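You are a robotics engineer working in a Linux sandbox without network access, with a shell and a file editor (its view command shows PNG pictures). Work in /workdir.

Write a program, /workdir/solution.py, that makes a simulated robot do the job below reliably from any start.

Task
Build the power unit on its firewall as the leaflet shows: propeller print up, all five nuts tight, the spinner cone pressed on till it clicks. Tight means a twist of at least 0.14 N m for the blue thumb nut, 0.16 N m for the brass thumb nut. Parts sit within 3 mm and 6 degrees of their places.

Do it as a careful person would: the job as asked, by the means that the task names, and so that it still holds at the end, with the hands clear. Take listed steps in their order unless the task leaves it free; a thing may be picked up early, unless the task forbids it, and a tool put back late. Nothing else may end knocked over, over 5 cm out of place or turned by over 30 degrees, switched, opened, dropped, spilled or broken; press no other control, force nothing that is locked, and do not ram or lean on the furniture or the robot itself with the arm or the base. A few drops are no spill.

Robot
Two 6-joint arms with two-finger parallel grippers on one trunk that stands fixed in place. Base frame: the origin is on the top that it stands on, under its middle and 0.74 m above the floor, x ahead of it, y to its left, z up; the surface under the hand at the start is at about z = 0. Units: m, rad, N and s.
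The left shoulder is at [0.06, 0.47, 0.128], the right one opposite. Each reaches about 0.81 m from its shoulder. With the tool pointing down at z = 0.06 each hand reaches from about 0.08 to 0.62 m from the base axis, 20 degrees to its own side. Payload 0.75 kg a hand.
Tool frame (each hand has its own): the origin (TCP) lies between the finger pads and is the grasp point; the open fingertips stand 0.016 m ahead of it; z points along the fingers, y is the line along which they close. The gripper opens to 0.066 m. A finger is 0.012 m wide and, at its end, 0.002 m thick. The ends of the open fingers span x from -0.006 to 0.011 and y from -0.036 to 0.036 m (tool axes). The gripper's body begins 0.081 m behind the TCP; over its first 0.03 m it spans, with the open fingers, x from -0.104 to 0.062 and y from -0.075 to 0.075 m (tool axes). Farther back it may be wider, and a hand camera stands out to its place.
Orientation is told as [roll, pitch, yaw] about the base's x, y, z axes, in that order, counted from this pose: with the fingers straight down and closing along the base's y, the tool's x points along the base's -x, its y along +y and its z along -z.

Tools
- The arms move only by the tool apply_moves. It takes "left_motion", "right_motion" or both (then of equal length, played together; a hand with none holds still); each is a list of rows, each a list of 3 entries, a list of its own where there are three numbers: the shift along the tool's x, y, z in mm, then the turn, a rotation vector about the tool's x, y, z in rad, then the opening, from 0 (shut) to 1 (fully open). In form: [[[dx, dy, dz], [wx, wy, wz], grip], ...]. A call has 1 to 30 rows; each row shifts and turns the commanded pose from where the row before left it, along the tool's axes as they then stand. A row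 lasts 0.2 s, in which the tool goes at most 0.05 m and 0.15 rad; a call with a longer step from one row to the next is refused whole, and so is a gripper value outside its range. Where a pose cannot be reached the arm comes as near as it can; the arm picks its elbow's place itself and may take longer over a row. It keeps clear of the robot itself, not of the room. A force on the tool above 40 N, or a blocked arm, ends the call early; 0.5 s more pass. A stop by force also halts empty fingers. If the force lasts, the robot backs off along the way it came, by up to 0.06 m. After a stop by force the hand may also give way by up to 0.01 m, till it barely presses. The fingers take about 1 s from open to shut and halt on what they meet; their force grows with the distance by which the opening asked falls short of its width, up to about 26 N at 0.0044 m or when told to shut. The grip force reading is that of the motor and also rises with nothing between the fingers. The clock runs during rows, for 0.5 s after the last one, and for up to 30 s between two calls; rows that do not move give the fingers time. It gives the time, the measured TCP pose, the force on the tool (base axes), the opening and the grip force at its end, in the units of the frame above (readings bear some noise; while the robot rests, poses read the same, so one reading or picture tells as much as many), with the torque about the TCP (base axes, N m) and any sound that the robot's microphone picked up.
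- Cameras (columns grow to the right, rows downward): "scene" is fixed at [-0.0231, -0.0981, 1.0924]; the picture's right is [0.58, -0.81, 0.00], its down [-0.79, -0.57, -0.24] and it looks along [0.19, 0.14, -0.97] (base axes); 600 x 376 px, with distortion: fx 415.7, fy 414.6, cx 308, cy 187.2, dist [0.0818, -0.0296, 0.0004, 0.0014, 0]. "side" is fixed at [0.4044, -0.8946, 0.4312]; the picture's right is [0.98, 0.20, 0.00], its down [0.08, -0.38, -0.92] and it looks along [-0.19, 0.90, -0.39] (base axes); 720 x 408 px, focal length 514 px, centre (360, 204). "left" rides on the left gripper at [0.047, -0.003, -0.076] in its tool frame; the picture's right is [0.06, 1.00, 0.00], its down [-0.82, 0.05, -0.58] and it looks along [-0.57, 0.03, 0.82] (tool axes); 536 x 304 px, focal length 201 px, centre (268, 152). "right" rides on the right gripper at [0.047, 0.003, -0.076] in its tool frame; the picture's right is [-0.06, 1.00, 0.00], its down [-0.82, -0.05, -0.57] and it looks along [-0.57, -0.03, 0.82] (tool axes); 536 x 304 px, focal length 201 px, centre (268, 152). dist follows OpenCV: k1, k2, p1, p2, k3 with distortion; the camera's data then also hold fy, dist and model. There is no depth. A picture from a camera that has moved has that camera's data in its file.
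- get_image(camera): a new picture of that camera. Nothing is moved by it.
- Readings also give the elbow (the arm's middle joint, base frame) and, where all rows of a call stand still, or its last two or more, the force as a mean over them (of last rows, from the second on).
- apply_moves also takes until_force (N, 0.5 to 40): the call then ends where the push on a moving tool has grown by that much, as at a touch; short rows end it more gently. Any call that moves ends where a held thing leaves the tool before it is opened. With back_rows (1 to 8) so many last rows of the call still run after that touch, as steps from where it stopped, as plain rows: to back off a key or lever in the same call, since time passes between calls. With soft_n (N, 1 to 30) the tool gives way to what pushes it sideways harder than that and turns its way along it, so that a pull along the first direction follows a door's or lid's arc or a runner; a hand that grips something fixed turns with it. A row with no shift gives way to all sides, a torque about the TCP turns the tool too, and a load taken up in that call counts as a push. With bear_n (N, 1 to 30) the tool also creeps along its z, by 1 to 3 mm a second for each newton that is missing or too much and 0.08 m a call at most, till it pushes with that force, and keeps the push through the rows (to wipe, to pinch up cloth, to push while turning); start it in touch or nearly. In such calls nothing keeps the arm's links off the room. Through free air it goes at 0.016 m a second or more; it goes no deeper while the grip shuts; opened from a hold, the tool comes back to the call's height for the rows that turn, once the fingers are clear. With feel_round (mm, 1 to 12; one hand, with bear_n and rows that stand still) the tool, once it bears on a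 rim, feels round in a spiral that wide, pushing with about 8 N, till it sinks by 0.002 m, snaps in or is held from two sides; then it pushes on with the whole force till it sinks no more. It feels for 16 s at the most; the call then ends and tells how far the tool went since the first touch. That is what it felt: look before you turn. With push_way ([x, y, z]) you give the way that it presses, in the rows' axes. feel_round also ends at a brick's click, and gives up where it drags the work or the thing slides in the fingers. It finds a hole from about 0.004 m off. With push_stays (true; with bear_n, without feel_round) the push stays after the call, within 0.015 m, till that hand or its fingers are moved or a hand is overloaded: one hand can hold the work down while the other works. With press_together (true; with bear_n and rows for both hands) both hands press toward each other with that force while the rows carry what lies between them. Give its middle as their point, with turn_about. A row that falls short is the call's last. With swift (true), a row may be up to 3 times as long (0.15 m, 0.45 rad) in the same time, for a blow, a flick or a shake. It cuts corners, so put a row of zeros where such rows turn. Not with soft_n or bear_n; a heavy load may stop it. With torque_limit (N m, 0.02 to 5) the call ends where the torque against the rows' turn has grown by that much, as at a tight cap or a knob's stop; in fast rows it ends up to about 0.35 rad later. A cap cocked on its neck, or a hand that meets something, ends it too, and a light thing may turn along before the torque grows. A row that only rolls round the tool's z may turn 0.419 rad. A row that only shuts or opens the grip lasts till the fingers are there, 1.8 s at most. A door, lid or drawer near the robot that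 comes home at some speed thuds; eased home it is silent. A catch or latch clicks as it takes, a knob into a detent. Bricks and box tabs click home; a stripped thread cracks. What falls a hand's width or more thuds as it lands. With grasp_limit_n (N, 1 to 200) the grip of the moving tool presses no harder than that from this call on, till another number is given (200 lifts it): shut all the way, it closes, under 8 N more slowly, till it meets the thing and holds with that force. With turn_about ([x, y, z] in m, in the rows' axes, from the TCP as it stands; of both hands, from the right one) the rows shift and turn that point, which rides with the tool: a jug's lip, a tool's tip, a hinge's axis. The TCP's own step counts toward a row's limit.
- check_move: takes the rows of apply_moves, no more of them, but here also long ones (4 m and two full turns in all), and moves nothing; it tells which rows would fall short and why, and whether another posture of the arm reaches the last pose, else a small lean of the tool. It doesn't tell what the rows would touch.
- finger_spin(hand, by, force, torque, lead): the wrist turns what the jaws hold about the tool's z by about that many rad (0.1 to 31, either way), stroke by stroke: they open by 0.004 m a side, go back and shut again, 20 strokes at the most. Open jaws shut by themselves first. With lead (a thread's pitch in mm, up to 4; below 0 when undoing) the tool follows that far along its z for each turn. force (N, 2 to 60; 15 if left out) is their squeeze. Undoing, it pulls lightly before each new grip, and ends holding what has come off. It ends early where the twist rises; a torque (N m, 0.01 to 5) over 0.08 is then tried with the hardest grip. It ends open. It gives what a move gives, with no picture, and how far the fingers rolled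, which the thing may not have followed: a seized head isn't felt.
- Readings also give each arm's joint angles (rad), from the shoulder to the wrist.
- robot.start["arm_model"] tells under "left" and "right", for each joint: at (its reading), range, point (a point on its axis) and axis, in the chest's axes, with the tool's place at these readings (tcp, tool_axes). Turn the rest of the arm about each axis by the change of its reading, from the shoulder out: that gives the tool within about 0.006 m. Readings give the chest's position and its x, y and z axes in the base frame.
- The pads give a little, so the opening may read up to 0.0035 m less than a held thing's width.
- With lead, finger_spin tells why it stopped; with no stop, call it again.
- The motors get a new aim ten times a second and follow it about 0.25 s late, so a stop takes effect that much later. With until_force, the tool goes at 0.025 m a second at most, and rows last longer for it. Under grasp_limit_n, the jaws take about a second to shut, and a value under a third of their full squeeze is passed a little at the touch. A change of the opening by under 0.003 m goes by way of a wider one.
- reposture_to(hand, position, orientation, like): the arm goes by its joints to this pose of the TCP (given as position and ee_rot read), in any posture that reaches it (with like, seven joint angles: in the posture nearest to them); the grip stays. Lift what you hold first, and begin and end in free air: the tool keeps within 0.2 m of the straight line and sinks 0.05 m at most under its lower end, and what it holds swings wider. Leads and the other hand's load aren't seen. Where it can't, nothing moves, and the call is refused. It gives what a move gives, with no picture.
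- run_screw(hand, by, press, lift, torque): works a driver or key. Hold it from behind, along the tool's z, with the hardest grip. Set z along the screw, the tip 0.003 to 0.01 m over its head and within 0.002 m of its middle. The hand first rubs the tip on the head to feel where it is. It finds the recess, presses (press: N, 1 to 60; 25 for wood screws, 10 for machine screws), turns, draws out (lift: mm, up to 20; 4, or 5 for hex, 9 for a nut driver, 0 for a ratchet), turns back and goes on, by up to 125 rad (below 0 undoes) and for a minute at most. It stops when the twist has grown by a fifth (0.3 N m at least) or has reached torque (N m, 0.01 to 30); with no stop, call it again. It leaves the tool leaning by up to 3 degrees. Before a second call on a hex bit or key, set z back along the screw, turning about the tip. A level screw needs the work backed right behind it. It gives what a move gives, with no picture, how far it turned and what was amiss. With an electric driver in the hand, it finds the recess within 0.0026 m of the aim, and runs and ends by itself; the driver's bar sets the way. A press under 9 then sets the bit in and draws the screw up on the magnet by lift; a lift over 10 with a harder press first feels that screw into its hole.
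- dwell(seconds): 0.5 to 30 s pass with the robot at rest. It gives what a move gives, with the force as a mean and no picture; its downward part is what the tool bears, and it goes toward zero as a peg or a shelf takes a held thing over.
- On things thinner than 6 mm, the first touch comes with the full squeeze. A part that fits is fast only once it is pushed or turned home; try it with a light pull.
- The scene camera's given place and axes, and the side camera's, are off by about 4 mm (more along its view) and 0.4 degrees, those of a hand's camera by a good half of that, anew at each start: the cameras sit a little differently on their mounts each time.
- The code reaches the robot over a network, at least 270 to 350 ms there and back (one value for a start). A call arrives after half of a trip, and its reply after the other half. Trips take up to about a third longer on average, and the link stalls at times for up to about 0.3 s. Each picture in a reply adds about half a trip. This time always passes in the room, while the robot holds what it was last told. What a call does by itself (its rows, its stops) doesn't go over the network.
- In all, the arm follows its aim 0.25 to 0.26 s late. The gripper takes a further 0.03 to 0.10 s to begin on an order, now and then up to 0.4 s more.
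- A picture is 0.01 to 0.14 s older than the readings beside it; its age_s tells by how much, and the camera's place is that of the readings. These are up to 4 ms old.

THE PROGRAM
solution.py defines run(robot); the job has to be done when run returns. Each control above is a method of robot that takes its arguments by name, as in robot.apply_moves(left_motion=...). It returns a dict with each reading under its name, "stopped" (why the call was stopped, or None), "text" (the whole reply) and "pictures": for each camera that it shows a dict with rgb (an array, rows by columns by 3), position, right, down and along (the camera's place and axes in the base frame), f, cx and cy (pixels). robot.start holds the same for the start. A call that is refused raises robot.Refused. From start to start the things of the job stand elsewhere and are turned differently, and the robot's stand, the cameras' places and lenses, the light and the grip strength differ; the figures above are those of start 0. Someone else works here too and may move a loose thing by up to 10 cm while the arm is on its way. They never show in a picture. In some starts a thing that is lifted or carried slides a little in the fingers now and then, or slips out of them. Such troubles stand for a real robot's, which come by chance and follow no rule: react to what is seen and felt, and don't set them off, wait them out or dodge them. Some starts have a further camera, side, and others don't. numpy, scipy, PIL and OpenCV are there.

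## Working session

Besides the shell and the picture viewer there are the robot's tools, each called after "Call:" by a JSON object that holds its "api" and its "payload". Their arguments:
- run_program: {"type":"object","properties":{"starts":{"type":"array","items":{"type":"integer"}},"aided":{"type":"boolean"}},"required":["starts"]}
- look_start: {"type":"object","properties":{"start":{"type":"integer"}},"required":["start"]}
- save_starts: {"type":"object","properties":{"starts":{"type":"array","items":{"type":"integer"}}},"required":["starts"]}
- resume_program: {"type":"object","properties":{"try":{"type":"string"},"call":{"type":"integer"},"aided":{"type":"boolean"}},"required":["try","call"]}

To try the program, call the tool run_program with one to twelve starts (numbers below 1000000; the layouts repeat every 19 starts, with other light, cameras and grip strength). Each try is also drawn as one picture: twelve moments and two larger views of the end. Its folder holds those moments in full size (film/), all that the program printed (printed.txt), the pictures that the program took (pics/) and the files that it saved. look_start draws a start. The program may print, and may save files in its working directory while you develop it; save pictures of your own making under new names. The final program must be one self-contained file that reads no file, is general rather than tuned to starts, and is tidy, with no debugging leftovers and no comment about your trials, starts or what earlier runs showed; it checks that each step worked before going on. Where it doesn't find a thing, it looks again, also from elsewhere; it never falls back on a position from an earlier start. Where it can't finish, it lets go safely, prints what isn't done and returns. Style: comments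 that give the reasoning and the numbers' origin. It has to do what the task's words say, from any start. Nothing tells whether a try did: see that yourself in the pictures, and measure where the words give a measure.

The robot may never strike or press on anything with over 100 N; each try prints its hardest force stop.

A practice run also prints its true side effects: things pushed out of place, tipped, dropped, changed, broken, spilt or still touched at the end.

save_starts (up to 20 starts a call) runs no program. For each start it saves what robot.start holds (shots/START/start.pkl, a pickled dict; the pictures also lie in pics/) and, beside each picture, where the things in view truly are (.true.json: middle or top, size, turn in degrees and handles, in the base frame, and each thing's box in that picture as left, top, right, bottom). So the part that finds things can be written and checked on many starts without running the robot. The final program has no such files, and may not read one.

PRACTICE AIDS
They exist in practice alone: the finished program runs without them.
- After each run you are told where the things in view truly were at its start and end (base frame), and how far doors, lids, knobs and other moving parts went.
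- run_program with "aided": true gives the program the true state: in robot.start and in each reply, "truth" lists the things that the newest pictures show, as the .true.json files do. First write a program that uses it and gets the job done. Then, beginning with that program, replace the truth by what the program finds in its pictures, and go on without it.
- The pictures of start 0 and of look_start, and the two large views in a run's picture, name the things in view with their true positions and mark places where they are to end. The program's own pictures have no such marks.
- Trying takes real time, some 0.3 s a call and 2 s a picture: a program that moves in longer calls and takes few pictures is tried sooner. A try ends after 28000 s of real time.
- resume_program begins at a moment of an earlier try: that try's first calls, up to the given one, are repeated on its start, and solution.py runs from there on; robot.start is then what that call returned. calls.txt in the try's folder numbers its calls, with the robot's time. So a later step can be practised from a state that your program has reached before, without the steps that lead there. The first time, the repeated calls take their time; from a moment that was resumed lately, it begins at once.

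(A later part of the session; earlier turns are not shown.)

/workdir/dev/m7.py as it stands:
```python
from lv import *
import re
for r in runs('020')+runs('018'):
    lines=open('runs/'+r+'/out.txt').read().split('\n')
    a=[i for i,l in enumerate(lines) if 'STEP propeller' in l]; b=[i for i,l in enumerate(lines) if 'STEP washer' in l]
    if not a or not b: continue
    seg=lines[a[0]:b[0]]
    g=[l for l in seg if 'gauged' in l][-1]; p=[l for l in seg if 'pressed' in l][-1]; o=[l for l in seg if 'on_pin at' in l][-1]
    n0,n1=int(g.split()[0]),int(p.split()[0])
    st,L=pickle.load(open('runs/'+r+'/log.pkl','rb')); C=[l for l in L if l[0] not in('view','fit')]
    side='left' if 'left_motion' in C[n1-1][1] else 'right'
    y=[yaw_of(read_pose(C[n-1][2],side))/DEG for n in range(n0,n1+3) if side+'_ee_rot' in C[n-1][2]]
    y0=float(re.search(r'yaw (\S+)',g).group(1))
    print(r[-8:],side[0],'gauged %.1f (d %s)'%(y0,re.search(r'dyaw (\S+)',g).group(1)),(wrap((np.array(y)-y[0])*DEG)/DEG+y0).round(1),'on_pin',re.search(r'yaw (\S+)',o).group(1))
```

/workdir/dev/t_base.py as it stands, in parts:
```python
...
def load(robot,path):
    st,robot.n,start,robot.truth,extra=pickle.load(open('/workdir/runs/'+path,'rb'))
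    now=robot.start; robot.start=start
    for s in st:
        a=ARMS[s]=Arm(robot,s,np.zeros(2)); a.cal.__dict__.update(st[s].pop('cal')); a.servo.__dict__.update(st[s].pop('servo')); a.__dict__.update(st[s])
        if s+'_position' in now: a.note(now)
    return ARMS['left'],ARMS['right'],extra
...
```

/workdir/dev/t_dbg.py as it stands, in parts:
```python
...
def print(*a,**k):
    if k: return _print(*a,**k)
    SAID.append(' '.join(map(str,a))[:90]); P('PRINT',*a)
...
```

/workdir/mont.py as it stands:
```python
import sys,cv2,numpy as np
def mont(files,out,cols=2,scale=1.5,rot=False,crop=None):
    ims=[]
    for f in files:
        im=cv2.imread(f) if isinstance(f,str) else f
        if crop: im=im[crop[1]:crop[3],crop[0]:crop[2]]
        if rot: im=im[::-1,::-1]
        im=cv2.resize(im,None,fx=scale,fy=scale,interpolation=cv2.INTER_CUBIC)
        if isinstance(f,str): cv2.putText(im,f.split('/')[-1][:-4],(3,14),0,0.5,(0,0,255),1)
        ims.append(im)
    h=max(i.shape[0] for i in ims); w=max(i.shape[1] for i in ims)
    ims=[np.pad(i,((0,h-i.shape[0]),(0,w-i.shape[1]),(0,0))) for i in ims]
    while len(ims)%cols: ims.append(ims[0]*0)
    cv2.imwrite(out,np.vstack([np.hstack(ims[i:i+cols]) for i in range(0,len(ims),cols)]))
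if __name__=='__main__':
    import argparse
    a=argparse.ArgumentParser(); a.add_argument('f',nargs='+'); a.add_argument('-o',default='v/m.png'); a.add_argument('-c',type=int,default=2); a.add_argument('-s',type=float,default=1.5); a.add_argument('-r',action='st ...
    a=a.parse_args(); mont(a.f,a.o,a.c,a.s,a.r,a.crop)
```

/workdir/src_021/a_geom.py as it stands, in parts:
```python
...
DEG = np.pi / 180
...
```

```bash
cd /workdir && timeout 500 python3 dev/m7.py; grep -h "state propeller" runs/020_*/out.txt | head -80
```

```text
start115 l gauged 89.7 (d -0.3) [89.7 89.8 89.9 90.  90.  89.9 90.  90. ] on_pin 90.3
start117 r gauged 89.5 (d 0.5) [89.5 89.5 89.5 89.5 89.5 89.5 89.6 89.7 89.7 89.7 89.7] on_pin 90.3
start119 r gauged 89.7 (d -0.3) [89.7 89.7 89.8 89.8 89.8 89.8 89.8 89.9 89.9 89.9 89.8] on_pin 89.9
start120 r gauged 89.6 (d 0.6) [89.6 89.6 89.6 89.6 89.7 89.7 89.7 90.6] on_pin 90.3
start121 l gauged 89.7 (d -0.3) [89.7 89.8 89.8 89.8 89.8 89.9 89.9 89.9 89.9 89.4 89.2] on_pin 90.3
start123 r gauged 90.1 (d 0.1) [90.1 90.1 90.1 90.2 90.2 90.2 90.2] on_pin 89.9
start124 r gauged 89.5 (d -0.5) [89.5 89.5 89.6 89.7 89.7 89.6 90.1] on_pin 90.2
start128 r gauged 90.2 (d 0.2) [90.2 90.2 90.2 90.2 90.2 90.  90.1 90.1 90.1 90.2] on_pin 89.7
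start129 l gauged 89.5 (d 0.5) [89.5 89.6 89.6 89.6 89.6 89.7 89.7 89.6 90.4] on_pin 89.5
start130 r gauged 90.3 (d 0.3) [90.3 90.3 90.2 90.2 90.2 90.1 90.1 90.1 90.1 90.  89.6] on_pin 89.0
start140 l gauged 90.2 (d 0.2) [90.2 90.2 90.2 90.2 90.4 90.4 90.2 90.1] on_pin 86.8
start100 r gauged 89.6 (d -0.4) [89.6 89.7 89.7 89.8 89.8 89.9 89.9 89.9 89.8] on_pin 90.7
start103 r gauged 90.3 (d 0.3) [90.3 90.3 90.2 90.1 89.9 89.9 90.1 90.7] on_pin 89.7
start106 r gauged 90.5 (d 0.5) [90.5 90.5 90.5 90.4 90.4 90.4 90.4 90.5 90.5] on_pin 89.6
start107 r gauged 90.4 (d 0.4) [90.4 90.4 90.4 90.3 90.3 90.3 90.3 90.3 90.2 90.2 90.3] on_pin 89.7
start108 l gauged 89.7 (d -0.3) [89.7 89.7 89.7 89.7 89.7 89.8 89.7 89.7 89.9 90.  90.3] on_pin 89.9
start112 r gauged 89.8 (d -0.2) [89.8 89.8 89.8 89.8 89.8 89.8 89.8 89.8 89.8] on_pin 90.3
start113 r gauged 90.3 (d 0.3) [90.3 90.3 90.2 90.2 90.3 90.3 90.5] on_pin 89.7
_start95 r gauged 90.2 (d 0.2) [90.2 90.3 90.3 90.3 90.3 90.3 90.4 90.4 90.4] on_pin 89.9
_start97 r gauged 90.5 (d 0.5) [90.5 90.4 90.4 90.3 90.2 90.3 90.4 90.3 90.8] on_pin 89.0
_start99 r gauged 89.9 (d -0.1) [89.9 89.9 89.9 89.9 89.8 89.7 89.8 89.7 90.4] on_pin 90.1
833 1533 46    state propeller at [0.0, 0.0, 112.5] tilt 0.0 yaw 90.3 ERR [1.0, -1.0, 0.5] true tilt 0 dyaw -0.7
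859 1584 49    state propeller at [0.0, 0.0, 112.5] tilt 0.0 yaw 90.3 ERR [1.0, -1.0, 0.5] true tilt 0 dyaw -1.7
962 1769 53    state propeller at [0.0, 0.0, 112.5] tilt 0.0 yaw 90.3 ERR [1.0, -1.0, 0.5] true tilt 0 dyaw -1.7
987 1824 54    state propeller at [0.0, 0.0, 112.5] tilt 0.0 yaw 90.3 ERR [1.0, -1.0, 0.5] true tilt 0 dyaw -0.7
671 1329 44    state propeller at [0.0, 0.0, 112.5] tilt 0.0 yaw 90.3 ERR [1.0, 1.0, 0.5] true tilt 0 dyaw 0.3
693 1370 45    state propeller at [0.0, 0.0, 112.5] tilt 0.0 yaw 90.3 ERR [2.0, 1.0, 0.5] true tilt 0 dyaw 0.3
829 1626 48    state propeller at [0.0, 0.0, 112.5] tilt 0.0 yaw 90.3 ERR [1.0, 1.0, 0.5] true tilt 0 dyaw 1.3
852 1682 49    state propeller at [0.0, 0.0, 112.5] tilt 0.0 yaw 90.3 ERR [1.0, 1.0, 0.5] true tilt 0 dyaw 1.3
783 1517 57    state propeller at [0.0, 0.0, 112.5] tilt 0.0 yaw 89.9 ERR [1.0, 1.0, 0.5] true tilt 0 dyaw -0.1
808 1564 59    state propeller at [0.0, 0.0, 112.5] tilt 0.0 yaw 89.9 ERR [1.0, 1.0, 0.5] true tilt 0 dyaw -2.1
913 1748 61    state propeller at [0.0, 0.0, 112.5] tilt 0.0 yaw 89.9 ERR [1.0, 1.0, 0.5] true tilt 0 dyaw -2.1
958 1848 64    state propeller at [0.0, 0.0, 112.5] tilt 0.0 yaw 89.9 ERR [1.0, 1.0, 0.5] true tilt 0 dyaw -2.1
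687 1391 50    state propeller at [0.0, 0.0, 112.5] tilt 0.0 yaw 90.3 ERR [1.0, 0.0, 0.5] true tilt 0 dyaw 0.3
708 1433 51    state propeller at [0.0, 0.0, 112.5] tilt 0.0 yaw 90.3 ERR [1.0, -1.0, 0.5] true tilt 0 dyaw -1.7
800 1614 56    state propeller at [0.0, 0.0, 112.5] tilt 0.0 yaw 90.3 ERR [1.0, -1.0, 0.5] true tilt 0 dyaw -1.7
821 1658 58    state propeller at [0.0, 0.0, 112.5] tilt 0.0 yaw 90.3 ERR [0.0, -1.0, 0.5] true tilt 0 dyaw -1.7
953 1689 46    state propeller at [0.0, 0.0, 112.5] tilt 0.0 yaw 90.3 ERR [0.0, 0.0, 0.5] true tilt 0 dyaw 0.3
974 1735 48    state propeller at [0.0, 0.0, 112.5] tilt 0.0 yaw 90.3 ERR [0.0, 0.0, 0.5] true tilt 0 dyaw 0.3
1110 1961 53    state propeller at [0.0, 0.0, 112.5] tilt 0.0 yaw 90.3 ERR [1.0, -1.0, 0.5] true tilt 0 dyaw 0.3
1134 2012 55    state propeller at [0.0, 0.0, 112.5] tilt 0.0 yaw 90.3 ERR [1.0, -1.0, 0.5] true tilt 0 dyaw 0.3
720 1376 52    state propeller at [0.0, 0.0, 112.5] tilt 0.0 yaw 89.9 ERR [0.0, 0.0, 0.5] true tilt 0 dyaw -0.1
742 1418 53    state propeller at [0.0, 0.0, 112.5] tilt 0.0 yaw 89.9 ERR [0.0, 0.0, 0.5] true tilt 0 dyaw -0.1
841 1587 56    state propeller at [0.0, 0.0, 112.5] tilt 0.0 yaw 89.9 ERR [0.0, 1.0, 0.5] true tilt 0 dyaw -0.1
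879 1671 59    state propeller at [0.0, 0.0, 112.5] tilt 0.0 yaw 89.9 ERR [0.0, 0.0, 0.5] true tilt 0 dyaw -0.1
762 1469 47    state propeller at [0.0, 0.0, 112.5] tilt 0.0 yaw 90.2 ERR [0.0, 0.0, 0.5] true tilt 0 dyaw 0.2
789 1520 49    state propeller at [0.0, 0.0, 112.5] tilt 0.0 yaw 90.2 ERR [0.0, 0.0, 0.5] true tilt 0 dyaw 0.2
916 1746 54    state propeller at [0.0, 0.0, 112.5] tilt 0.0 yaw 90.2 ERR [0.0, 0.0, 0.5] true tilt 0 dyaw 0.2
962 1861 60    state propeller at [0.0, 0.0, 112.5] tilt 0.0 yaw 90.2 ERR [0.0, 0.0, 0.5] true tilt 0 dyaw 0.2
919 1667 48    state propeller at [0.0, 0.0, 112.5] tilt 0.0 yaw 89.7 ERR [1.0, 0.0, 0.5] true tilt 0 dyaw -0.3
942 1711 50    state propeller at [0.0, 0.0, 112.5] tilt 0.0 yaw 89.7 ERR [1.0, 0.0, 0.5] true tilt 0 dyaw -0.3
1059 1924 54    state propeller at [0.0, 0.0, 112.5] tilt 0.0 yaw 89.7 ERR [1.0, 0.0, 0.5] true tilt 0 dyaw -0.3
1087 1980 55    state propeller at [0.0, 0.0, 112.5] tilt 0.0 yaw 89.7 ERR [1.0, 0.0, 0.5] true tilt 0 dyaw -0.3
685 1322 43    state propeller at [0.0, 0.0, 112.5] tilt 0.0 yaw 89.5 ERR [-1.0, 0.0, 0.5] true tilt 0 dyaw -0.5
722 1391 45    state propeller at [0.0, 0.0, 112.5] tilt 0.0 yaw 89.5 ERR [-1.0, 0.0, 0.5] true tilt 0 dyaw -0.5
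830 1586 52    state propeller at [0.0, 0.0, 112.5] tilt 0.0 yaw 89.5 ERR [0.0, 0.0, 0.5] true tilt 0 dyaw -0.5
876 1685 56    state propeller at [0.0, 0.0, 112.5] tilt 0.0 yaw 89.5 ERR [0.0, 0.0, 0.5] true tilt 0 dyaw -0.5
889 1656 51    state propeller at [0.0, 0.0, 112.5] tilt 0.0 yaw 89.0 ERR [0.0, -1.0, 0.5] true tilt 0 dyaw 0.0
911 1698 53    state propeller at [0.0, 0.0, 112.5] tilt 0.0 yaw 89.0 ERR [0.0, -1.0, 0.5] true tilt 0 dyaw 0.0
1019 1883 57    state propeller at [0.0, 0.0, 112.5] tilt 0.0 yaw 89.0 ERR [-1.0, 0.0, 0.5] true tilt 0 dyaw 1.0
1061 1976 59    state propeller at [0.0, 0.0, 112.5] tilt 0.0 yaw 89.0 ERR [-1.0, 0.0, 0.5] true tilt 0 dyaw 1.0
693 1384 53    state propeller at [0.0, 0.0, 112.5] tilt 0.0 yaw 86.8 ERR [1.0, 0.0, 0.5] true tilt 0 dyaw -0.2
717 1432 55    state propeller at [0.0, 0.0, 112.5] tilt 0.0 yaw 86.8 ERR [1.0, 0.0, 0.5] true tilt 0 dyaw -0.2
831 1638 59    state propeller at [0.0, 0.0, 112.5] tilt 0.0 yaw 86.8 ERR [1.0, 0.0, 0.5] true tilt 0 dyaw -0.2
855 1688 60    state propeller at [0.0, 0.0, 112.5] tilt 0.0 yaw 86.8 ERR [1.0, -1.0, 0.5] true tilt 0 dyaw -0.2
```

```bash
cd /workdir && awk '/STEP propeller/,/STEP washer/' runs/020_start140/out.txt | tail -32; cat dev/lv.py; cat > dev/n1.py <<'E'
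from lv import *
import re
for r in ['020_start140','020_start115','020_start121','020_start129','018_start108']:
    lines=open('runs/'+r+'/out.txt').read().split('\n')
    a=[i for i,l in enumerate(lines) if 'STEP propeller' in l]; b=[i for i,l in enumerate(lines) if 'STEP washer' in l]
    seg=lines[a[0]:b[0]]
    p=[l for l in seg if 'pressed' in l][-1]; n1=int(p.split()[0])
    st,L=pickle.load(open('runs/'+r+'/log.pkl','rb')); C=[l for l in L if l[0] not in('view','fit')]
    side='left'
    print(r,[l for l in seg if 'plan' in l][-1])
    for n in range(n1-2,n1+3):
        c=C[n-1]
        if side+'_position' in c[2]: print('  ',n,c[0],{k:v for k,v in c[1].items() if 'motion' not in k},len(c[1].get('left_motion',[])),(np.array(c[2][side+'_position'])*1000).round(1),(np.array(c[2][side+'_ee_rot'])/DEG).round(1),c[2][side+'_force'],c[2][side+'_torque'],c[2][side+'_opening'])
E
timeout 300 python3 dev/n1.py
```

```text
665 1325 51   gauged at [-296.6, -174.3, 108.8] tilt 0.9 yaw 89.9 ERR [0.4, 0.7, -0.2] true tilt 1 dyaw 0.9 bias [-0.3, -0.7, -0.1]
667 1330 51      glide to z 8.0 off [1.2, -0.5, 0.3] F [0.3, 0.5, 3.4]
668 1332 51      bear 2  8.0 off [1.1, -0.2, -4.2] F [-0.2, 0.9, 3.6]
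670 1336 51   put down
670 1336 51 INSPECT propeller
674 1344 51      fit gauge [0.89, 0.75] merit 108 d [0.4, -0.3, -0.0] [-0.0, -0.0, -10.5]
674 1344 51      fit gauge [0.89, 0.75] merit 108 d [0.4, -0.3, -0.0] [-0.0, -0.0, 9.5]
674 1344 51      fit gauge [0.89, 0.75] merit 109 d [0.4, -0.3, -0.0] [-0.0, -0.0, -0.5]
674 1344 52      fit gauge [0.9, 0.75] merit 110 d [0.0, -0.6, -6.2] [-4.7, 5.1, -15.5]
674 1344 52      fit gauge [0.9, 0.75] merit 110 d [0.0, 0.5, -10.2] [5.9, 4.0, -5.4]
674 1344 52      fit gauge [0.91, 0.75] merit 110 d [0.1, 0.3, -0.7] [-0.0, -0.7, -0.0]
674 1344 52      fit gauge [0.24, 0.08] merit 0 d [-5.6, -0.2, -0.0] [0.0, 0.0, -1.0]
674 1344 52   inspected at [-298.9, -175.1, 5.5] tilt 0.0 yaw 89.5 ERR [0.1, 0.9, -0.5] true tilt 0 dyaw 0.5
674 1344 52   plan direct left cost 1.7 lean 12/12 goal [0.0, 0.0, 107.0] tilt 0 q [0.9, 0.53, 1.01, 0.09, 1.45, -0.72]
678 1358 52    look left False [ 0.   0.  -0.1] [ 0.03  0.   -0.11]
678 1358 52      fit take [0.85] merit 57 d [0.4, -0.5, -0.1] [0.4, -0.2, -0.1]
679 1360 52      glide to z 13.2 off [0.2, 0.7, -1.1] F [0.9, -4.0, 2.8]
680 1362 52      glide to z 7.2 off [0.3, 0.1, -0.4] F [0.3, -2.6, 4.4]
682 1366 52   taken opening 0.0206 pinch [1.8, 0.0, 11.6]
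684 1370 53      fit gauge [0.82] merit 41 d [0.0, -0.1, 0.5] [0.0, -0.0, 0.0]
684 1370 53      fit gauge [0.82] merit 41 d [0.0, -0.1, 0.5] [0.0, -0.0, -0.0]
684 1370 53   gauged at [-1.9, -2.5, 155.8] tilt 0.5 yaw 90.2 ERR [0.1, 0.5, 0.8] true tilt 0 dyaw 0.2 bias [-0.0, -0.1, -0.3]
686 1374 53      glide to z 144.0 off [-1.0, -0.5, 0.1] F [7.9, -11.4, 2.6]
687 1375 53      glide to z 141.0 off [-0.3, -0.3, 0.5] F [7.3, -10.2, 2.8]
688 1376 53      glide to z 131.0 off [-0.2, 0.1, 0.9] F [7.3, -9.6, 2.9]
689 1378 53      glide to z 112.0 off [0.4, -0.2, 2.7] F [5.9, -6.8, 1.9]
690 1381 53      bear 2  10.7 off [0.5, -0.1, -4.4] F [5.0, -6.0, 4.6]
690 1381 53   pressed True [0.5, -0.1, 0.6]
693 1384 53      fit on_pin [0.73] merit 39 d [-0.1, 0.0, 2.6] [1.1, -0.3, -3.2]
693 1384 53   on_pin at [0.0, 0.0, 112.5] tilt 0.0 yaw 86.8 ERR [1.0, 0.0, 0.5] true tilt 0 dyaw -0.2 
693 1384 53    state propeller at [0.0, 0.0, 112.5] tilt 0.0 yaw 86.8 ERR [1.0, 0.0, 0.5] true tilt 0 dyaw -0.2
693 1384 53 STEP washer
import sys; sys.path.insert(0,'/workdir/dev'); sys.path.insert(0,'/workdir')
from core import *
from mont import mont
import pickle
np.set_printoptions(precision=2,suppress=True,linewidth=220)
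def views(run):
    st,LOG=pickle.load(open('/workdir/runs/'+run+'/log.pkl','rb'))
    out=[]
    for n,k,o in LOG:
        if n=='view':
            if 'png' in o['pic']: o['pic']['rgb']=cv2.imdecode(o['pic']['png'],1)
            v=View(o['pic'],o['C']); v.hide_fingers(o['tool'],o['opening']); v.truth=o.get('truth'); v.ok=o.get('ok'); v.__dict__.update(tag=o.get('tag',''),side=k,tool=o['tool'],opening=o['opening'],n=o.get('n'),other=o.get('other')); out.append(v)
    return st,out
def bgr(v): return np.ascontiguousarray(v.rgb[...,::-1].astype(np.uint8))
def crop(v,p,half,size=240,gain=1):
    uv=v.project(np.array(p,float)); s=size/(2*half*v.f/max(((np.array(p)-v.C[:3,3])@v.C[:3,2]),0.02))
    A=np.array([[s,0,size/2-s*uv[0]],[0,s,size/2-s*uv[1]]])
    im=cv2.warpAffine(np.clip(bgr(v)*float(gain),0,255).astype(np.uint8),A,(size,size),flags=cv2.INTER_CUBIC)
    return im,A
def truths(st,name):
    s=[t for t in st['truth'] if 'stand' in t['name']][0]
    return [(np.array(t['centre'])-np.r_[s['centre'][:2],0],t) for t in st['truth'] if name in t['name']]
def ortho(v,T,a,b,c,ra,rb,s,step,gain=1.2,flip=False):
    A,B=np.meshgrid(np.arange(ra[0],ra[1],1/s),np.arange(rb[0],rb[1],1/s))
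    if flip: B=B[::-1]
    P=np.zeros(A.shape+(3,)); P[...,a]=A*MM; P[...,b]=B*MM; P[...,3-a-b]=c*MM
    uv=v.project(apply(T,P)).astype(np.float32)
    im=np.clip(cv2.remap(v.rgb,uv,None,cv2.INTER_CUBIC)[...,::-1]*gain,0,255).astype(np.uint8).copy(); o=im.copy()
    for x in range(int(np.ceil(ra[0]/step))*step,ra[1],step):
        cv2.line(o,(int((x-ra[0])*s),0),(int((x-ra[0])*s),2000),(255,0,255) if x==0 else (0,200,0),1)
        for i in (im,o): cv2.putText(i,str(x),(int((x-ra[0])*s)+2,12),0,0.4,(255,0,0))
    for x in range(int(np.ceil(rb[0]/step))*step,rb[1],step):
        y=int((x-rb[0])*s); y=im.shape[0]-1-y if flip else y
        cv2.line(o,(0,y),(2000,y),(255,0,255) if x==0 else (0,200,0),1)
        for i in (im,o): cv2.putText(i,str(x),(2,y-2),0,0.4,(255,0,0))
    return cv2.addWeighted(im,0.6,o,0.4,0)
def side(v,p,*a,**k):
    return ortho(v,pose(p,turn((bearing(p-v.C[:3,3])-np.pi/2)*EZ)),0,2,0,*a,flip=True,**k)

import glob
def runs(p): return sorted(r.split('/')[-1] for r in glob.glob('/workdir/runs/'+p+'*'))
def seen(st,v,name):
    s=[t for t in st['truth'] if 'stand' in t['name']][0]
    return [(np.array(t['centre'])-np.r_[s['centre'][:2],0],t) for t in v.truth if name in t['name']]
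def cell_for(st):
    class R: start=st
    c=Cell(R); s=[t for t in st['truth'] if 'stand' in t['name']][0]['centre']
    for a in c.arms: a.cal.x[6:8]=-np.array(s[:2])
    c.fixed=fixed_solids(c.arms)
    for a in c.arms: a.keep_out=own_solids(c.arms)
    return c
ALL=lambda: runs('013')+runs('014')
NAME={SPACER:'spacer',MOTOR:'electric',BLUE_NUT:'blue',BACKPLATE:'backplate',PROPELLER:'wooden',WASHER:'washer',BRASS_NUT:'brass',CONE:'cone'}
KN={v:k for k,v in NAME.items()}
def overlay(v,kind,P,half=None,size=200,text=''):
    im,A=crop(v,apply(P,kind.middle[:3,3]),half or max(kind.radius,kind.height/2)*1.6,size)
    for piece,pts,uv,n in outline(kind,P,v):
        for p in (uv@A[:,:2].T+A[:,2]): cv2.circle(im,(int(p[0]*16),int(p[1]*16)),12,(0,255,0) if piece.face==0 else (255,0,255),-1,cv2.LINE_AA,4)
    cv2.putText(im,text,(2,12),0,0.4,(0,0,255)); return im
def closeups(st,V,kind):
    for i,v in enumerate(V[:-1]):
        if NAME[kind] in v.tag and v.tag.endswith('0') and V[i+1].tag.endswith('1'):
            c=seen(st,V[i+1],NAME[kind])
            if c: yield [v,V[i+1]],min(c,key=lambda c:length(v.project(c[0])-[268,90])+length(V[i+1].project(c[0])-[268,90]))
020_start140 674 1344 52   plan direct left cost 1.7 lean 12/12 goal [0.0, 0.0, 107.0] tilt 0 q [0.9, 0.53, 1.01, 0.09, 1.45, -0.72]
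   688 apply_moves {} 4 [377.8  41.7 145.8] [  1.7  -9.6 -92.7] [7.3, -9.6, 2.9] [0.15, 0.15, -0.01] 0.0206
   689 apply_moves {} 6 [378.2  41.5 128.6] [  2.  -10.  -92.6] [5.9, -6.8, 1.9] [0.21, 0.14, 0.0] 0.0206
   690 apply_moves {'bear_n': 2, 'push_way': [0.1846, -0.0451, 0.9818]} 8 [378.1  41.7 121.5] [  2.3 -10.3 -92.6] [4.5, -6.0, 8.2] [0.27, 0.2, 0.0] 0.0206
   691 apply_moves {} 1 [380.7  41.6 121.7] [  2.8 -10.6 -92.9] [7.2, -7.6, 6.8] [0.16, 0.15, -0.01] 0.0336
   692 apply_moves {} 7 [381.   41.1 166.6] [  3.1 -10.7 -93. ] [-0.8, 0.8, -5.0] [-0.19, -0.1, -0.01] 0.0339
020_start115 811 1487 46   plan direct left cost 1.0 lean 12/12 goal [0.0, 0.0, 107.0] tilt 0 q [0.91, 0.52, 1.03, 0.08, 1.41, -0.69]
   828 apply_moves {} 4 [375.6  37.  147.7] [  2.9 -10.  -90.5] [8.1, -10.5, 2.3] [0.1, 0.15, 0.04] 0.021
   829 apply_moves {} 6 [375.1  38.  128.7] [  3.1 -10.2 -90.6] [7.0, -7.9, 2.4] [0.11, 0.11, -0.01] 0.021
   830 apply_moves {'bear_n': 2, 'push_way': [0.1952, -0.0662, 0.9785]} 7 [375.6  37.4 124.2] [  3.4 -10.6 -90.7] [5.9, -7.2, 7.1] [0.28, 0.13, -0.02] 0.021
   831 apply_moves {} 1 [375.6  37.5 123.3] [  3.4 -10.7 -90.6] [5.1, -6.8, 2.1] [0.18, 0.05, -0.03] 0.0339
   832 apply_moves {} 7 [374.6  38.  174. ] [  3.6 -11.2 -90.6] [-0.6, 0.1, -4.2] [-0.15, -0.08, 0.0] 0.0339
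020_start121 931 1643 45   plan direct left cost 1.7 lean 12/12 goal [0.0, 0.0, 107.0] tilt 0 q [0.9, 0.54, 1.01, 0.09, 1.45, -0.71]
   948 apply_moves {} 4 [377.9  41.1 146.2] [  1.4  -9.4 -92. ] [7.9, -11.0, 2.0] [0.18, 0.12, 0.0] 0.0211
   949 apply_moves {} 6 [378.4  41.5 128.6] [  1.8  -9.7 -92.1] [6.4, -8.4, 2.2] [0.23, 0.1, 0.02] 0.0211
   950 apply_moves {'bear_n': 2, 'push_way': [0.1832, -0.0424, 0.9822]} 8 [378.3  41.7 121.5] [  2.1 -10.1 -92.1] [6.0, -6.8, 6.6] [0.27, 0.18, -0.01] 0.0211
   951 apply_moves {} 1 [378.1  41.4 121.6] [  2.  -10.3 -92.6] [2.2, -3.2, 1.4] [0.02, -0.06, 0.0] 0.034
   952 apply_moves {} 7 [377.2  41.7 168.7] [  2.1 -10.6 -92.8] [-0.5, 1.4, -4.6] [-0.2, -0.09, -0.02] 0.034
020_start129 663 1278 42   plan direct left cost 1.8 lean 12/12 goal [0.0, 0.0, 107.0] tilt 0 q [0.86, 0.37, 1.27, 0.05, 1.33, -0.72]
   680 apply_moves {} 4 [376.9  85.1 146.3] [  3.9  -8.3 -89.8] [3.6, -3.2, 4.1] [0.18, 0.19, -0.02] 0.021
   681 apply_moves {} 6 [376.7  84.3 128. ] [  4.3  -8.6 -89.7] [1.4, -0.3, 4.0] [0.17, 0.18, -0.02] 0.021
   682 apply_moves {'bear_n': 2, 'push_way': [0.1463, -0.0701, 0.9868]} 8 [376.9  84.2 122.4] [  4.3  -8.6 -89.7] [2.1, 0.6, 9.8] [0.24, 0.18, 0.02] 0.021
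   683 apply_moves {} 1 [375.1  82.7 121.4] [  4.4  -8.6 -89.8] [1.7, -1.3, 8.3] [0.25, 0.27, -0.01] 0.0336
   684 apply_moves {} 7 [375.   83.3 162.4] [  4.1  -8.  -89. ] [1.1, 0.2, -4.7] [-0.19, -0.12, -0.01] 0.0339
018_start108 694 1411 37   plan direct left cost 0.1 lean 0/0 goal [0.0, 0.0, 107.0] tilt 0 q [0.9, 0.51, 1.03, -0.05, 1.61, -0.64]
   710 apply_moves {} 4 [377.9  86.9 148.9] [  1.7   1.8 -88. ] [6.6, -9.2, 3.7] [0.14, 0.18, -0.01] 0.0207
   711 apply_moves {} 6 [377.5  87.3 130.9] [  1.8   1.6 -88. ] [6.1, -8.3, 2.8] [0.15, 0.17, 0.0] 0.0207
   712 apply_moves {'bear_n': 2, 'push_way': [-0.016, -0.0423, 0.999]} 8 [377.6  87.  123.4] [  2.1   1.2 -87.8] [5.5, -6.8, 9.7] [0.32, 0.23, -0.01] 0.0207
   713 apply_moves {} 1 [379.   87.3 122. ] [  2.3   1.  -87.7] [4.9, -4.3, 4.1] [0.04, 0.09, 0.03] 0.0334
   714 apply_moves {} 7 [379.3  87.2 170.8] [  2.5   0.8 -87.4] [-1.2, 0.1, -4.4] [-0.17, -0.12, -0.04] 0.0338
```

```bash
cd /workdir && cat src/f_parts.py
```

```text
# ------------------------------------------------------------------------------------------------
# The parts. Each has its frame at the middle of its foot, with z along its hole; sizes are in mm.
# In a picture a part is a few convex pieces, whose outlines show as steps in one feature image.
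# ------------------------------------------------------------------------------------------------
# step: inside less outside, for a plain edge (signed unless either is set; 0 for a piece that only
# hides others). face: 0 for a body; 1 or -1 for a mark that shows from above its top or below its
# foot; GLINT for the bright streak along a metal part that lies on its side.
Piece = namedtuple("Piece", "points feature step face either hole", defaults=(0, False, False))
GLINT = 2
# A patch that gives a part away: above this level in a feature, so many mm^2 large, so high up.
Clue = namedtuple("Clue", "feature level least most height")


def lathe(*profile, at=(0, 0), n=24):
    return MM * (np.vstack([ring(radius, z, n) for radius, z in profile]) + [*at, 0])


def ball_ring(count, radius, z, size):
    return MM * np.c_[ring(radius, z, count), np.full(count, size)]


def holes(radius, top):
    return [Piece(lathe((radius, z), n=16), "light", -0.4, face, hole=True) for z, face in ((top, 1), (0, -1))]


@dataclass(eq=False)
class Kind:
    name: str
    count: int
    pieces: list
    clues: list
    balls: np.ndarray        # its bulk, for keeping clear of it
    pinch: float             # how high above its foot the fingers hold it
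    width: float             # its width there
    symmetry: int = 0        # it looks the same so many times in a turn; 0 if round
    resting: tuple = ()      # the tilts (degrees), other than upright, in which it lies on a level floor
    leaning: tuple = ()      # about those in which it leans on something, such as the board's edge
    reversible: bool = False
    weight: float = 0.0      # N, where it matters to the arm
    taper: float = 0.0       # how much narrower it may be where the fingers hold it after a slide

    def __post_init__(self):
        self.points = np.vstack([piece.points for piece in self.pieces])
        self.radius, self.height = length(self.points[:, :2]).max(), self.points[:, 2].max()
        self.middle = pose(self.height / 2 * EZ)

    @cached_property
    def on_pin(self):
        """The same with a stud or the shaft in its hole, which then doesn't look black."""
        return replace(self, pieces=[piece for piece in self.pieces if not piece.hole])


def _spacer():
    pieces = [Piece(lathe((6.5, 0), (6.5, 25)), "light", 0.15, either=True), *holes(2.3, 25)]
    pieces += [Piece(lathe((6.5, z)), "light", 0.15, face, True) for z, face in ((25, 1), (0, -1))]
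    pieces += [Piece(lathe((2, 0), (2, 25), n=8), "light", 0.3, GLINT)]
    balls = [ball_ring(1, 0, z, 7.5) for z in (5, 12.5, 20)]
    return Kind("spacer", 4, pieces, [Clue("pit", 0.45, 4, 70, 25), Clue("gleam", 0.3, 30, 250, 10)],
                np.vstack(balls), 0.015, 0.013, resting=(90,), reversible=True)


def _nut(name, count, radius, collar, hole, feature, step):
    # Coloured edges show about 0.4 mm inside their true place.
    pieces = [Piece(lathe((radius - 0.5, 3.8), (radius - 0.5, 11.7)), feature, step), *holes(hole, 11.7),
              Piece(lathe((collar, 0), (collar, 3.8)), feature, step)]
    pieces += [Piece(lathe((r, z)), "light", 0.2, face, True)
               for r, z, face in ((radius - 0.2, 11.7, 1), (radius - 0.2, 3.8, -1), (collar, 0, -1))]
    return Kind(name, count, pieces, [Clue(feature, step, 0.8 * radius ** 2, 9 * radius ** 2, 8)],
                ball_ring(8, radius - 5, 6.5, 6), 0.008, 2 * radius * MM, resting=(90, 180), leaning=(40, 140))


def _motor():
    pieces = [Piece(lathe((20.5, 32.6), (20.5, 34.8), (12, 43)), "red", 0.25, 1),
              Piece(lathe((20.5, 4), (20.5, 33)), "light", 0), Piece(lathe((4, 43), (4, 78), n=8), "light", 0)]
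    pieces += [Piece(lathe((8, 0), (8, 3.2), at=xy / MM, n=16), "light", -0.2) for xy in STUDS]
    bar = MM * np.array([[x, y, z] for x in (-52, 52) for y in (-6.1, 6.1) for z in (0, 3.2)])
    pieces += [Piece(bar @ turn(side * np.pi / 4 * EZ), "light", -0.2) for side in (1, -1)]
    arms = [placed(pose(R=turn(np.pi / 4 * EZ)), ball_ring(4, radius, 0, 8)) for radius in (28, 40, 53)]
    balls = [ball_ring(6, 9, 22, 13), ball_ring(1, 0, 33, 14)] + [ball_ring(1, 0, z, 5) for z in (50, 58, 66, 74)]
    return Kind("motor", 1, pieces, [Clue("red", 0.35, 400, 3000, 35)], np.vstack(arms + balls), 0.026, 0.042, 4,
                leaning=(12,), weight=2.3)


def _disc(name, radius, thickness, step, either, clues):
    balls = [ball_ring(int(r), r, thickness - 4, 4) for r in np.arange(radius - 3, 4, -7)]
    pieces = [Piece(lathe((radius, 0), (radius, thickness), n=36), "light", step, either=either)]
    return Kind(name, 1, pieces, clues, np.vstack(balls), thickness / 2 * MM, 2 * radius * MM,
                leaning=(15,), reversible=True)


def _propeller():
    # Along a blade: the distance from the hub, the half width, and how far the twist lifts one edge.
    blade = np.array([[11, 6.7, 1], [30, 9.9, 2.6], [50, 12.7, 2.6], [75, 13.9, 1.7], [105, 12, 1.2],
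                      [124, 8.9, 1], [135, 4.6, 1], [141, 0.5, 0]])
    edges = MM * np.array([[x, side * y, 5.5 + side * lift] for x, y, lift in blade for side in (1, -1)])
    pieces = [Piece(edges * [side, side, 1], "blue", -0.08) for side in (1, -1)]
    pieces += [Piece(lathe((11.3, 0), (11.3, 11)), "blue", -0.08), *holes(3.7, 11)]
    x = np.arange(-135, 136, 9)
    balls = MM * np.c_[x, 0 * x, np.full(len(x), 5.5), np.interp(abs(x), *blade.T[:2]).clip(8)]
    return Kind("propeller", 1, pieces, [Clue("yellow", 0.08, 3000, 8000, 6)], balls, 0.006, 0.022, 2, leaning=(8,))


def _cone():
    profile = [(24.4, 0), (23.5, 12), (21.6, 22), (18.7, 30), (15.3, 38), (11.2, 45), (6.7, 51), (1.5, 54)]
    # A slot for the blades, 24 wide and 12 high, runs through its foot along x and leaves two skirts.
    skirt = MM * np.array([[r * np.sin(a), r * np.cos(a), z] for r, z in profile[:2]
                           for a in np.linspace(-1, 1, 9) * np.arccos(12 / r)])
    pieces = [Piece(lathe(*profile[1:]), "yellow", 0.25)]
    pieces += [Piece(skirt * [1, side, 1], "yellow", 0.25) for side in (1, -1)]
    balls = [ball_ring(10, 18, 7, 8), ball_ring(1, 0, 20, 23), ball_ring(1, 0, 44, 13)]
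    return Kind("cone", 1, pieces, [Clue("yellow", 0.45, 900, 4500, 22)], np.vstack(balls), 0.016, 0.048, 2,
                resting=(118,), leaning=(20,), taper=0.005)


SPACER, MOTOR, PROPELLER, CONE = _spacer(), _motor(), _propeller(), _cone()
BLUE_NUT = _nut("blue nut", 4, 10, 6.5, 2.2, "blue", 0.2)
BRASS_NUT = _nut("brass nut", 1, 12.5, 7.8, 3.8, "yellow", 0.14)
BACKPLATE = _disc("backplate", 25.5, 4, -0.2, False, [Clue("dark", 0.15, 1200, 3200, 3)])
WASHER = _disc("washer", 11, 3, 0.12, True, [Clue("gleam", 0.15, 60, 500, 3), Clue("pit", 0.2, 15, 120, 3)])
KINDS = [MOTOR, CONE, PROPELLER, BLUE_NUT, BACKPLATE, BRASS_NUT, WASHER, SPACER]      # the plainest to see first


@dataclass(eq=False)
class Part:
    kind: Kind
    pose: np.ndarray = None      # None while its place is unknown
    fitted: bool = False         # it sits in its place in the unit

    @property
    def middle(self):
        return apply(self.pose, self.kind.middle[:3, 3])

    @property
    def balls(self):
        return np.zeros((0, 4)) if self.pose is None else placed(self.pose, self.kind.balls)


def outline(kind, P, view):
    """Where the part's edges would show at the pose P. For each piece that shows: the piece, points
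    along its outline (part frame), their pixels, and the outward normals there."""
    eye = apply(inverse(P), view.C[:3, 3])
    hulls = []
    for piece in kind.pieces:
        faces_camera = piece.face * (unit(eye - piece.points[0])[2] - 0.3 * piece.face) >= 0
        if abs(P[2, 2]) < 0.5 if piece.face == GLINT else faces_camera:
            uv = view.project(apply(P, piece.points))
            order = cv2.convexHull(uv.astype(np.float32), returnPoints=False).ravel()
            order = np.r_[order, order[0]]
            sides = np.diff(uv[order], axis=0)
            hulls.append((piece, piece.points[order], uv[order], unit(sides[:, ::-1] * [1, -1]), length(sides)))
    for piece, points, uv, normals, sides in hulls:
        if piece.step and len(sides) > 2:
            ends = np.r_[0, np.cumsum(sides)]
            count = int(np.clip(ends[-1] / 2.5, 12, 60))
            i, t = np.divmod(np.interp((np.arange(count) + 0.5) / count * ends[-1], ends, np.arange(len(ends))), 1)
            i = i.astype(int)
            points = points[i] + t[:, None] * (points[i + 1] - points[i])
            at, normals = view.project(apply(P, points)), normals[i]
            keep = view.shows(at + 1.5 * normals) & view.shows(at - 1.5 * normals)
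            for other, _, corners, out, _ in hulls:
                if other is not piece and other.face == piece.face == 0:
                    keep &= ((at + normals) @ out.T - (corners[:-1] * out).sum(1)).max(1) > 0
            if keep.any():
                yield piece, points[keep], at[keep], normals[keep]


# merit: edge points found less a share of those missed; shares: the share found, for each view that
# has the part in sight.
Fit = namedtuple("Fit", "pose merit shares")


def fit_part(kind, prior, cov, views, reaches=(0.004, 0.002, 0, 0), guess=None, halo=0.001):
    """Fits a part to the edges in the views, given a prior pose with the covariance of the shift and
    turn of its middle. Edges are sought within each of the reaches (m) in turn, 1.5 px at least.
    Its outline may show too large or small by about halo (px), which mustn't be taken for distance."""
    start, firmness = prior @ kind.middle, np.diag(np.r_[np.zeros(6), halo ** -2])
    firmness[:6, :6] = np.linalg.inv(cov)
    M, swell = start if guess is None else guess @ kind.middle, 0.0
    for reach in reaches:
        P = M @ inverse(kind.middle)
        rows, merit, shares = [np.zeros((0, 10))], 0.0, []
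        for view in views:
            span = max(1.5, reach * view.f / length(M[:3, 3] - view.C[:3, 3]))
            offsets = np.arange(-np.ceil(span) - 1.5, np.ceil(span) + 1.6, 0.5)
            found = []
            for piece, points, uv, normals in outline(kind, P, view):
                swells = np.full(len(uv), float(piece.face == 0))
                grid = uv[:, None] + (offsets + swell * swells[:, None])[..., None] * normals[:, None]
                profiles = sample(view.features[piece.feature], grid)
                steps = (profiles[:, :-4] - profiles[:, 4:]) / piece.step
                steps = (abs(steps) if piece.either else steps) / (1 + (offsets[2:-2] / span) ** 2 / 4)
                error, height = peaks(steps, offsets[2:-2])
                strength = np.clip(height, 0, 1)
                world = apply(P, points)
                local = (world - view.C[:3, 3]) @ view.C[:3, :3]
                slope = np.c_[normals, -(normals * local[:, :2]).sum(1) / local[:, 2]] * view.f / local[:, 2:]
                slope = slope @ view.C[:3, :3].T       # pixels across the edge per metre of shift
                rows.append(np.c_[slope, np.cross(world - M[:3, 3], slope), swells,
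                                  error, strength ** 2, np.full(len(uv), span)])
                found.append(strength * np.exp(-error ** 2))
            found = np.concatenate(found + [[]])
            if len(found) >= 10:
                merit += max((found - 0.3).sum(), 0)
                shares.append(found.mean())
        J, (error, weight, span) = np.vstack(rows)[:, :7], np.vstack(rows)[:, 7:].T
        step = np.zeros(7)
        for _ in range(3):
            # 1 px of noise a point, as neighbours err alike, and next to no say for those far off.
            W = weight / (1 + ((J @ step - error) / (0.7 * span)) ** 2) ** 2
            H = J.T @ (J * W[:, None]) + firmness
            step = np.linalg.solve(H, J.T @ (W * error) - firmness @ np.r_[difference(M, start), swell])
        M, swell = nudged(M, step[:6]), swell + step[6]
    return Fit(M @ inverse(kind.middle), merit, np.array(shares))


def tilt_of(P):
    return np.arccos(np.clip(P[2, 2], -1, 1))


def on_floor(kind, xy, R, floor):
    """The pose in which a part with the axes R has its middle over xy and touches a level floor."""
    return pose(np.r_[xy[:2] - (R @ kind.middle[:3, 3])[:2], floor - (kind.points @ R[2]).min()], R)


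LEVEL = np.diag([0.01, 0.01, 0.00012, 0.2 * DEG, 0.2 * DEG, 0.5]) ** 2     # of a part that stands flat
LOOSE = np.diag([0.01, 0.01, 0.004, 0.3, 0.3, 0.5]) ** 2


def best_fit(kind, guesses, views):
    """The best fit from several (pose, covariance). Only the likeliest few are seen through."""
    wide = min(0.004 + 0.15 * kind.radius, 0.012)
    rough = [(fit_part(kind, P, cov, views, (wide, wide / 2, 0.002)), P, cov) for P, cov in guesses]
    rough.sort(key=lambda item: -item[0].merit)
    return max((fit_part(kind, P, cov, views, (0.003, 0.002, 0, 0), fit.pose) for fit, P, cov in rough[:3]),
               key=lambda fit: fit.merit)


def streak(P, view):
    """How much brighter than its sides and ends the glint along a lying spacer is (log of the light)."""
    side = unit(np.cross(P[:3, 2], P[:3, 3] - view.C[:3, 3]))
    line = apply(P, np.outer(np.r_[-6, 3:23:3, 31] * MM, EZ))
    light = sample(view.features["light"], view.project(line + np.arange(-9, 10)[:, None, None] * MM * side))
    along, beyond = light[:, 1:-1], light[5:-5, [0, -1]].max(1)
    over_sides = np.median(along[5:-5] - np.maximum(along[:-10], along[10:]), axis=1)
    return np.minimum(over_sides, along[5:-5].mean(1) - beyond).max()


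def print_shows(P, view):
    """Whether the word on the propeller's hub is on top. It runs along the blades, 7 mm to one side of
    the hole, and dims the wood by 0.1 to 0.3 (log of the light); bare wood varies by 0.03."""
    x, y = np.meshgrid(np.arange(-4, 4.1, 0.5), np.arange(4.6, 10.1, 0.45))
    grids = np.array([np.dstack([x, side * y, np.full(x.shape, 11)]) for side in (1, -1)])
    across = sample(view.features["light"], view.project(apply(P, MM * grids))).mean(2)
    return (np.minimum(across[:, :-6], across[:, 6:]) - across[:, 3:-3]).max() > 0.05


def recognise(kind, xy, views):
    """How a part of this kind lies near xy, if there is one. It counts as lying on the level unless
    leaning explains the pictures clearly better."""
    floors = set(floor_at(np.r_[xy[:2], 0] + np.vstack([ring(0, 0, 1), ring(0.009, 0, 8)])))
    steps = int(kind.radius / 0.009) + 3
    spins = [turn(2 * np.pi / kind.symmetry * k / steps * EZ) for k in range(steps)] if kind.symmetry else [np.eye(3)]

    def attitudes(tilt):
        circle = 180 if kind.reversible and tilt == 90 else 360
        ways = [0] if tilt == 180 else range(0, circle, 30 if kind.reversible else 45)
        return [turn(way * DEG * EZ) @ turn(tilt * DEG * EY) @ R for way in ways for R in spins[::2]]

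    def rolling(R):
        spin, on_its_side = np.r_[0, 0, 0, 0.5 * R[:, 2]], abs(R[2, 2]) < 0.9
        return LEVEL + np.outer(spin, spin) + np.diag([0, 0, 0.0004, DEG, DEG, 0]) ** 2 * on_its_side

    best = best_fit(kind, [(on_floor(kind, xy, R, z), LEVEL) for z in floors for R in spins], views)
    if kind.resting:
        other = best_fit(kind, [(on_floor(kind, xy, R, z), rolling(R)) for z in floors
                                for tilt in kind.resting for R in attitudes(tilt)], views)
        best = max(best, other, key=lambda fit: fit.merit)
    # A thin disc shows its tilt too poorly for that, unless there is a ledge under it to lean on.
    ledge = np.ptp(floor_at(np.r_[xy[:2], 0] + ring(kind.radius + 0.003, 0, 12))) > 0
    if kind.leaning and REST_TOP not in floors and (ledge or kind.height > 0.005):
        other = best_fit(kind, [(best.pose, LOOSE)] + [(on_floor(kind, xy, R, min(floors)), LOOSE)
                                                       for tilt in kind.leaning for R in attitudes(tilt)], views)
        if other.merit > 1.1 * best.merit + 2 and other.pose[:3, 2] @ best.pose[:3, 2] < np.cos(4 * DEG):
            best = other
    if kind is SPACER and abs(best.pose[2, 2]) < 0.5 and views:
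        # Its sides mirror the table and hardly show, which the glint makes up for.
        best = best._replace(shares=best.shares + np.clip(np.mean([streak(best.pose, view) for view in views]), 0, 0.3))
    return best


SURE = 0.58      # parts that are there show 0.6 to 0.95 of their edges; other things 0.5 at most


def sureness(fit):
    """The share of its edges found in the better half of the views; others may be blocked."""
    return np.sort(fit.shares)[len(fit.shares) // 2 - (len(fit.shares) == 2):].mean() if len(fit.shares) else 0.0


def clue_places(kind, views):
    """Places at which the views show a clue to this kind of part, the most steadily seen first."""
    places = []
    for view in views:
        for clue in kind.clues:
            mask = (view.features[clue.feature] > clue.level) & (view.hidden == 0)
            _, _, stats, middles = cv2.connectedComponentsWithStats(mask.astype(np.uint8))
            points = view.on_plane(middles[1:], clue.height * MM)
            for floor in (BOARD_TOP, BASE_TOP, PLY_TOP):
                higher = view.on_plane(middles[1:], floor + clue.height * MM)
                points = np.where(floor_at(higher)[:, None] >= floor, higher, points)
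            sight = points - view.C[:3, 3]
            depth = sight @ view.C[:3, 2]
            area = stats[1:, 4] * (depth / view.f / MM) ** 2 * depth / length(sight)
            keep = (area > clue.least) & (area < clue.most) & (length(sight) < 0.42) & (unit(sight)[:, 2] < -0.5)
            places += list(points[keep & in_work_area(points), :2])
    places, groups = np.array(places).reshape(-1, 2), []
    near = length(places[:, None] - places) < 0.005 + 0.3 * kind.radius
    while near.any():
        group = near[near.sum(1).argmax()].copy()
        groups.append(np.r_[np.median(places[group], axis=0), BOARD_TOP, group.sum()])
        near[group], near[:, group] = False, False
    groups = np.array(groups).reshape(-1, 4)
    chances = sum(view.shows(view.project(groups[:, :3])) & (length(groups[:, :3] - view.C[:3, 3]) < 0.42)
                  for view in views)
    return [group[:2] for group in groups[np.argsort(-groups[:, 3] / (chances + 2))]]


def best_views(views, point, count=4):
    """The views that have a point in plain sight: near ones first, and from different sides."""
    def cost(view):
        sight = point - view.C[:3, 3]
        return length(sight) * (2 + unit(sight)[2] + sum(max(unit(sight) @ way - 0.85, 0) * 3 for way in ways))

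    left = [view for view in views if (point - view.C[:3, 3]) @ view.C[:3, 2] > 0.03
            and length(point - view.C[:3, 3]) < 0.45 and view.shows(view.project(point + ring(0.004, 0, 4)), 4).all()]
    chosen, ways = [], []
    while left and len(chosen) < count:
        chosen.append(min(left, key=cost))
        left.remove(chosen[-1])
        ways.append(unit(point - chosen[-1].C[:3, 3]))
    return chosen
```

```bash
cd /workdir && ls v | grep -i -E "leaf|lf" ; ls v | wc -l; ls -tr v | head -30; ls start0/pics
```

```text
50
scene0.png
scene1.png
scene2.png
scene3.png
m2.png
k_cone.png
E_blue.pkl
k_blue.png
k_electric.png
E_electric.pkl
E_spacer.pkl
k_spacer.png
k_wooden.png
E_wooden.pkl
E_brass.pkl
k_brass.png
E_washer.pkl
k_washer.png
E_backplate.pkl
k_backplate.png
m1.png
o2.txt
o1.txt
lay0.pkl
lay2.pkl
lay3.pkl
lay4.pkl
lay6.pkl
lay8.pkl
lay7.pkl
000_left.json
000_left.png
000_right.json
000_right.png
000_scene.json
000_scene.png
000_side.json
000_side.png
```

```bash
cd /workdir && ls runs/021_start200/pics | head -50 | tr '\n' ' '; python3 -c "
import cv2
a=cv2.imread('start0/pics/000_scene.png'); print(a.shape)
"; python3 - <<'E'
import json,glob
f=sorted(glob.glob('/workdir/shots/0/pics/*true.json')+glob.glob('/workdir/shots/0/*true.json'))
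print(f)
for t in json.load(open([x for x in f if 'scene' in x][0])): print(t)
E
```

```text
000_left.json 000_left.png 000_right.json 000_right.png 000_scene.json 000_scene.png 000_side.json 000_side.png 005_left.json 005_left.png 008_left.json 008_left.png 010_left.json 010_left.png 013_left.json 013_left.png 015_left.json 015_left.png 018_left.json 018_left.png 022_right.json 022_right.png 024_right.json 024_right.png 027_right.json 027_right.png 030_right.json 030_right.png 032_right.json 032_right.png 035_right.json 035_right.png 039_left.json 039_left.png 041_left.json 041_left.png 044_left.json 044_left.png 047_left.json 047_left.png 049_left.json 049_left.png 052_left.json 052_left.png 055_left.json 055_left.png 057_left.json 057_left.png 061_right.json 061_right.png (376, 600, 3)
['/workdir/shots/0/pics/000_left.true.json', '/workdir/shots/0/pics/000_right.true.json', '/workdir/shots/0/pics/000_scene.true.json', '/workdir/shots/0/pics/000_side.true.json']
time_s
things
```

View /workdir/start0/pics/000_scene.png

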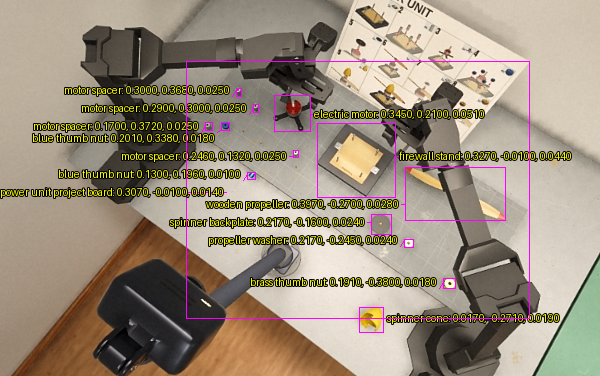

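```bash
cd /workdir && python3 - <<'E'
import cv2,numpy as np
a=cv2.imread('runs/021_start200/pics/000_scene.png')
b=cv2.imread('runs/021_start200/pics/000_side.png')
import glob
fs=sorted(glob.glob('runs/021_start200/pics/*.png'))[4:16]
ims=[cv2.resize(cv2.imread(f),(357,202)) for f in fs]
print(fs)
cv2.imwrite('v/lf.png',np.vstack([np.hstack(ims[i:i+4]) for i in (0,4,8)]))
E
```

```text
['runs/021_start200/pics/005_left.png', 'runs/021_start200/pics/008_left.png', 'runs/021_start200/pics/010_left.png', 'runs/021_start200/pics/013_left.png', 'runs/021_start200/pics/015_left.png', 'runs/021_start200/pics/018_left.png', 'runs/021_start200/pics/022_right.png', 'runs/021_start200/pics/024_right.png', 'runs/021_start200/pics/027_right.png', 'runs/021_start200/pics/030_right.png', 'runs/021_start200/pics/032_right.png', 'runs/021_start200/pics/035_right.png']
```

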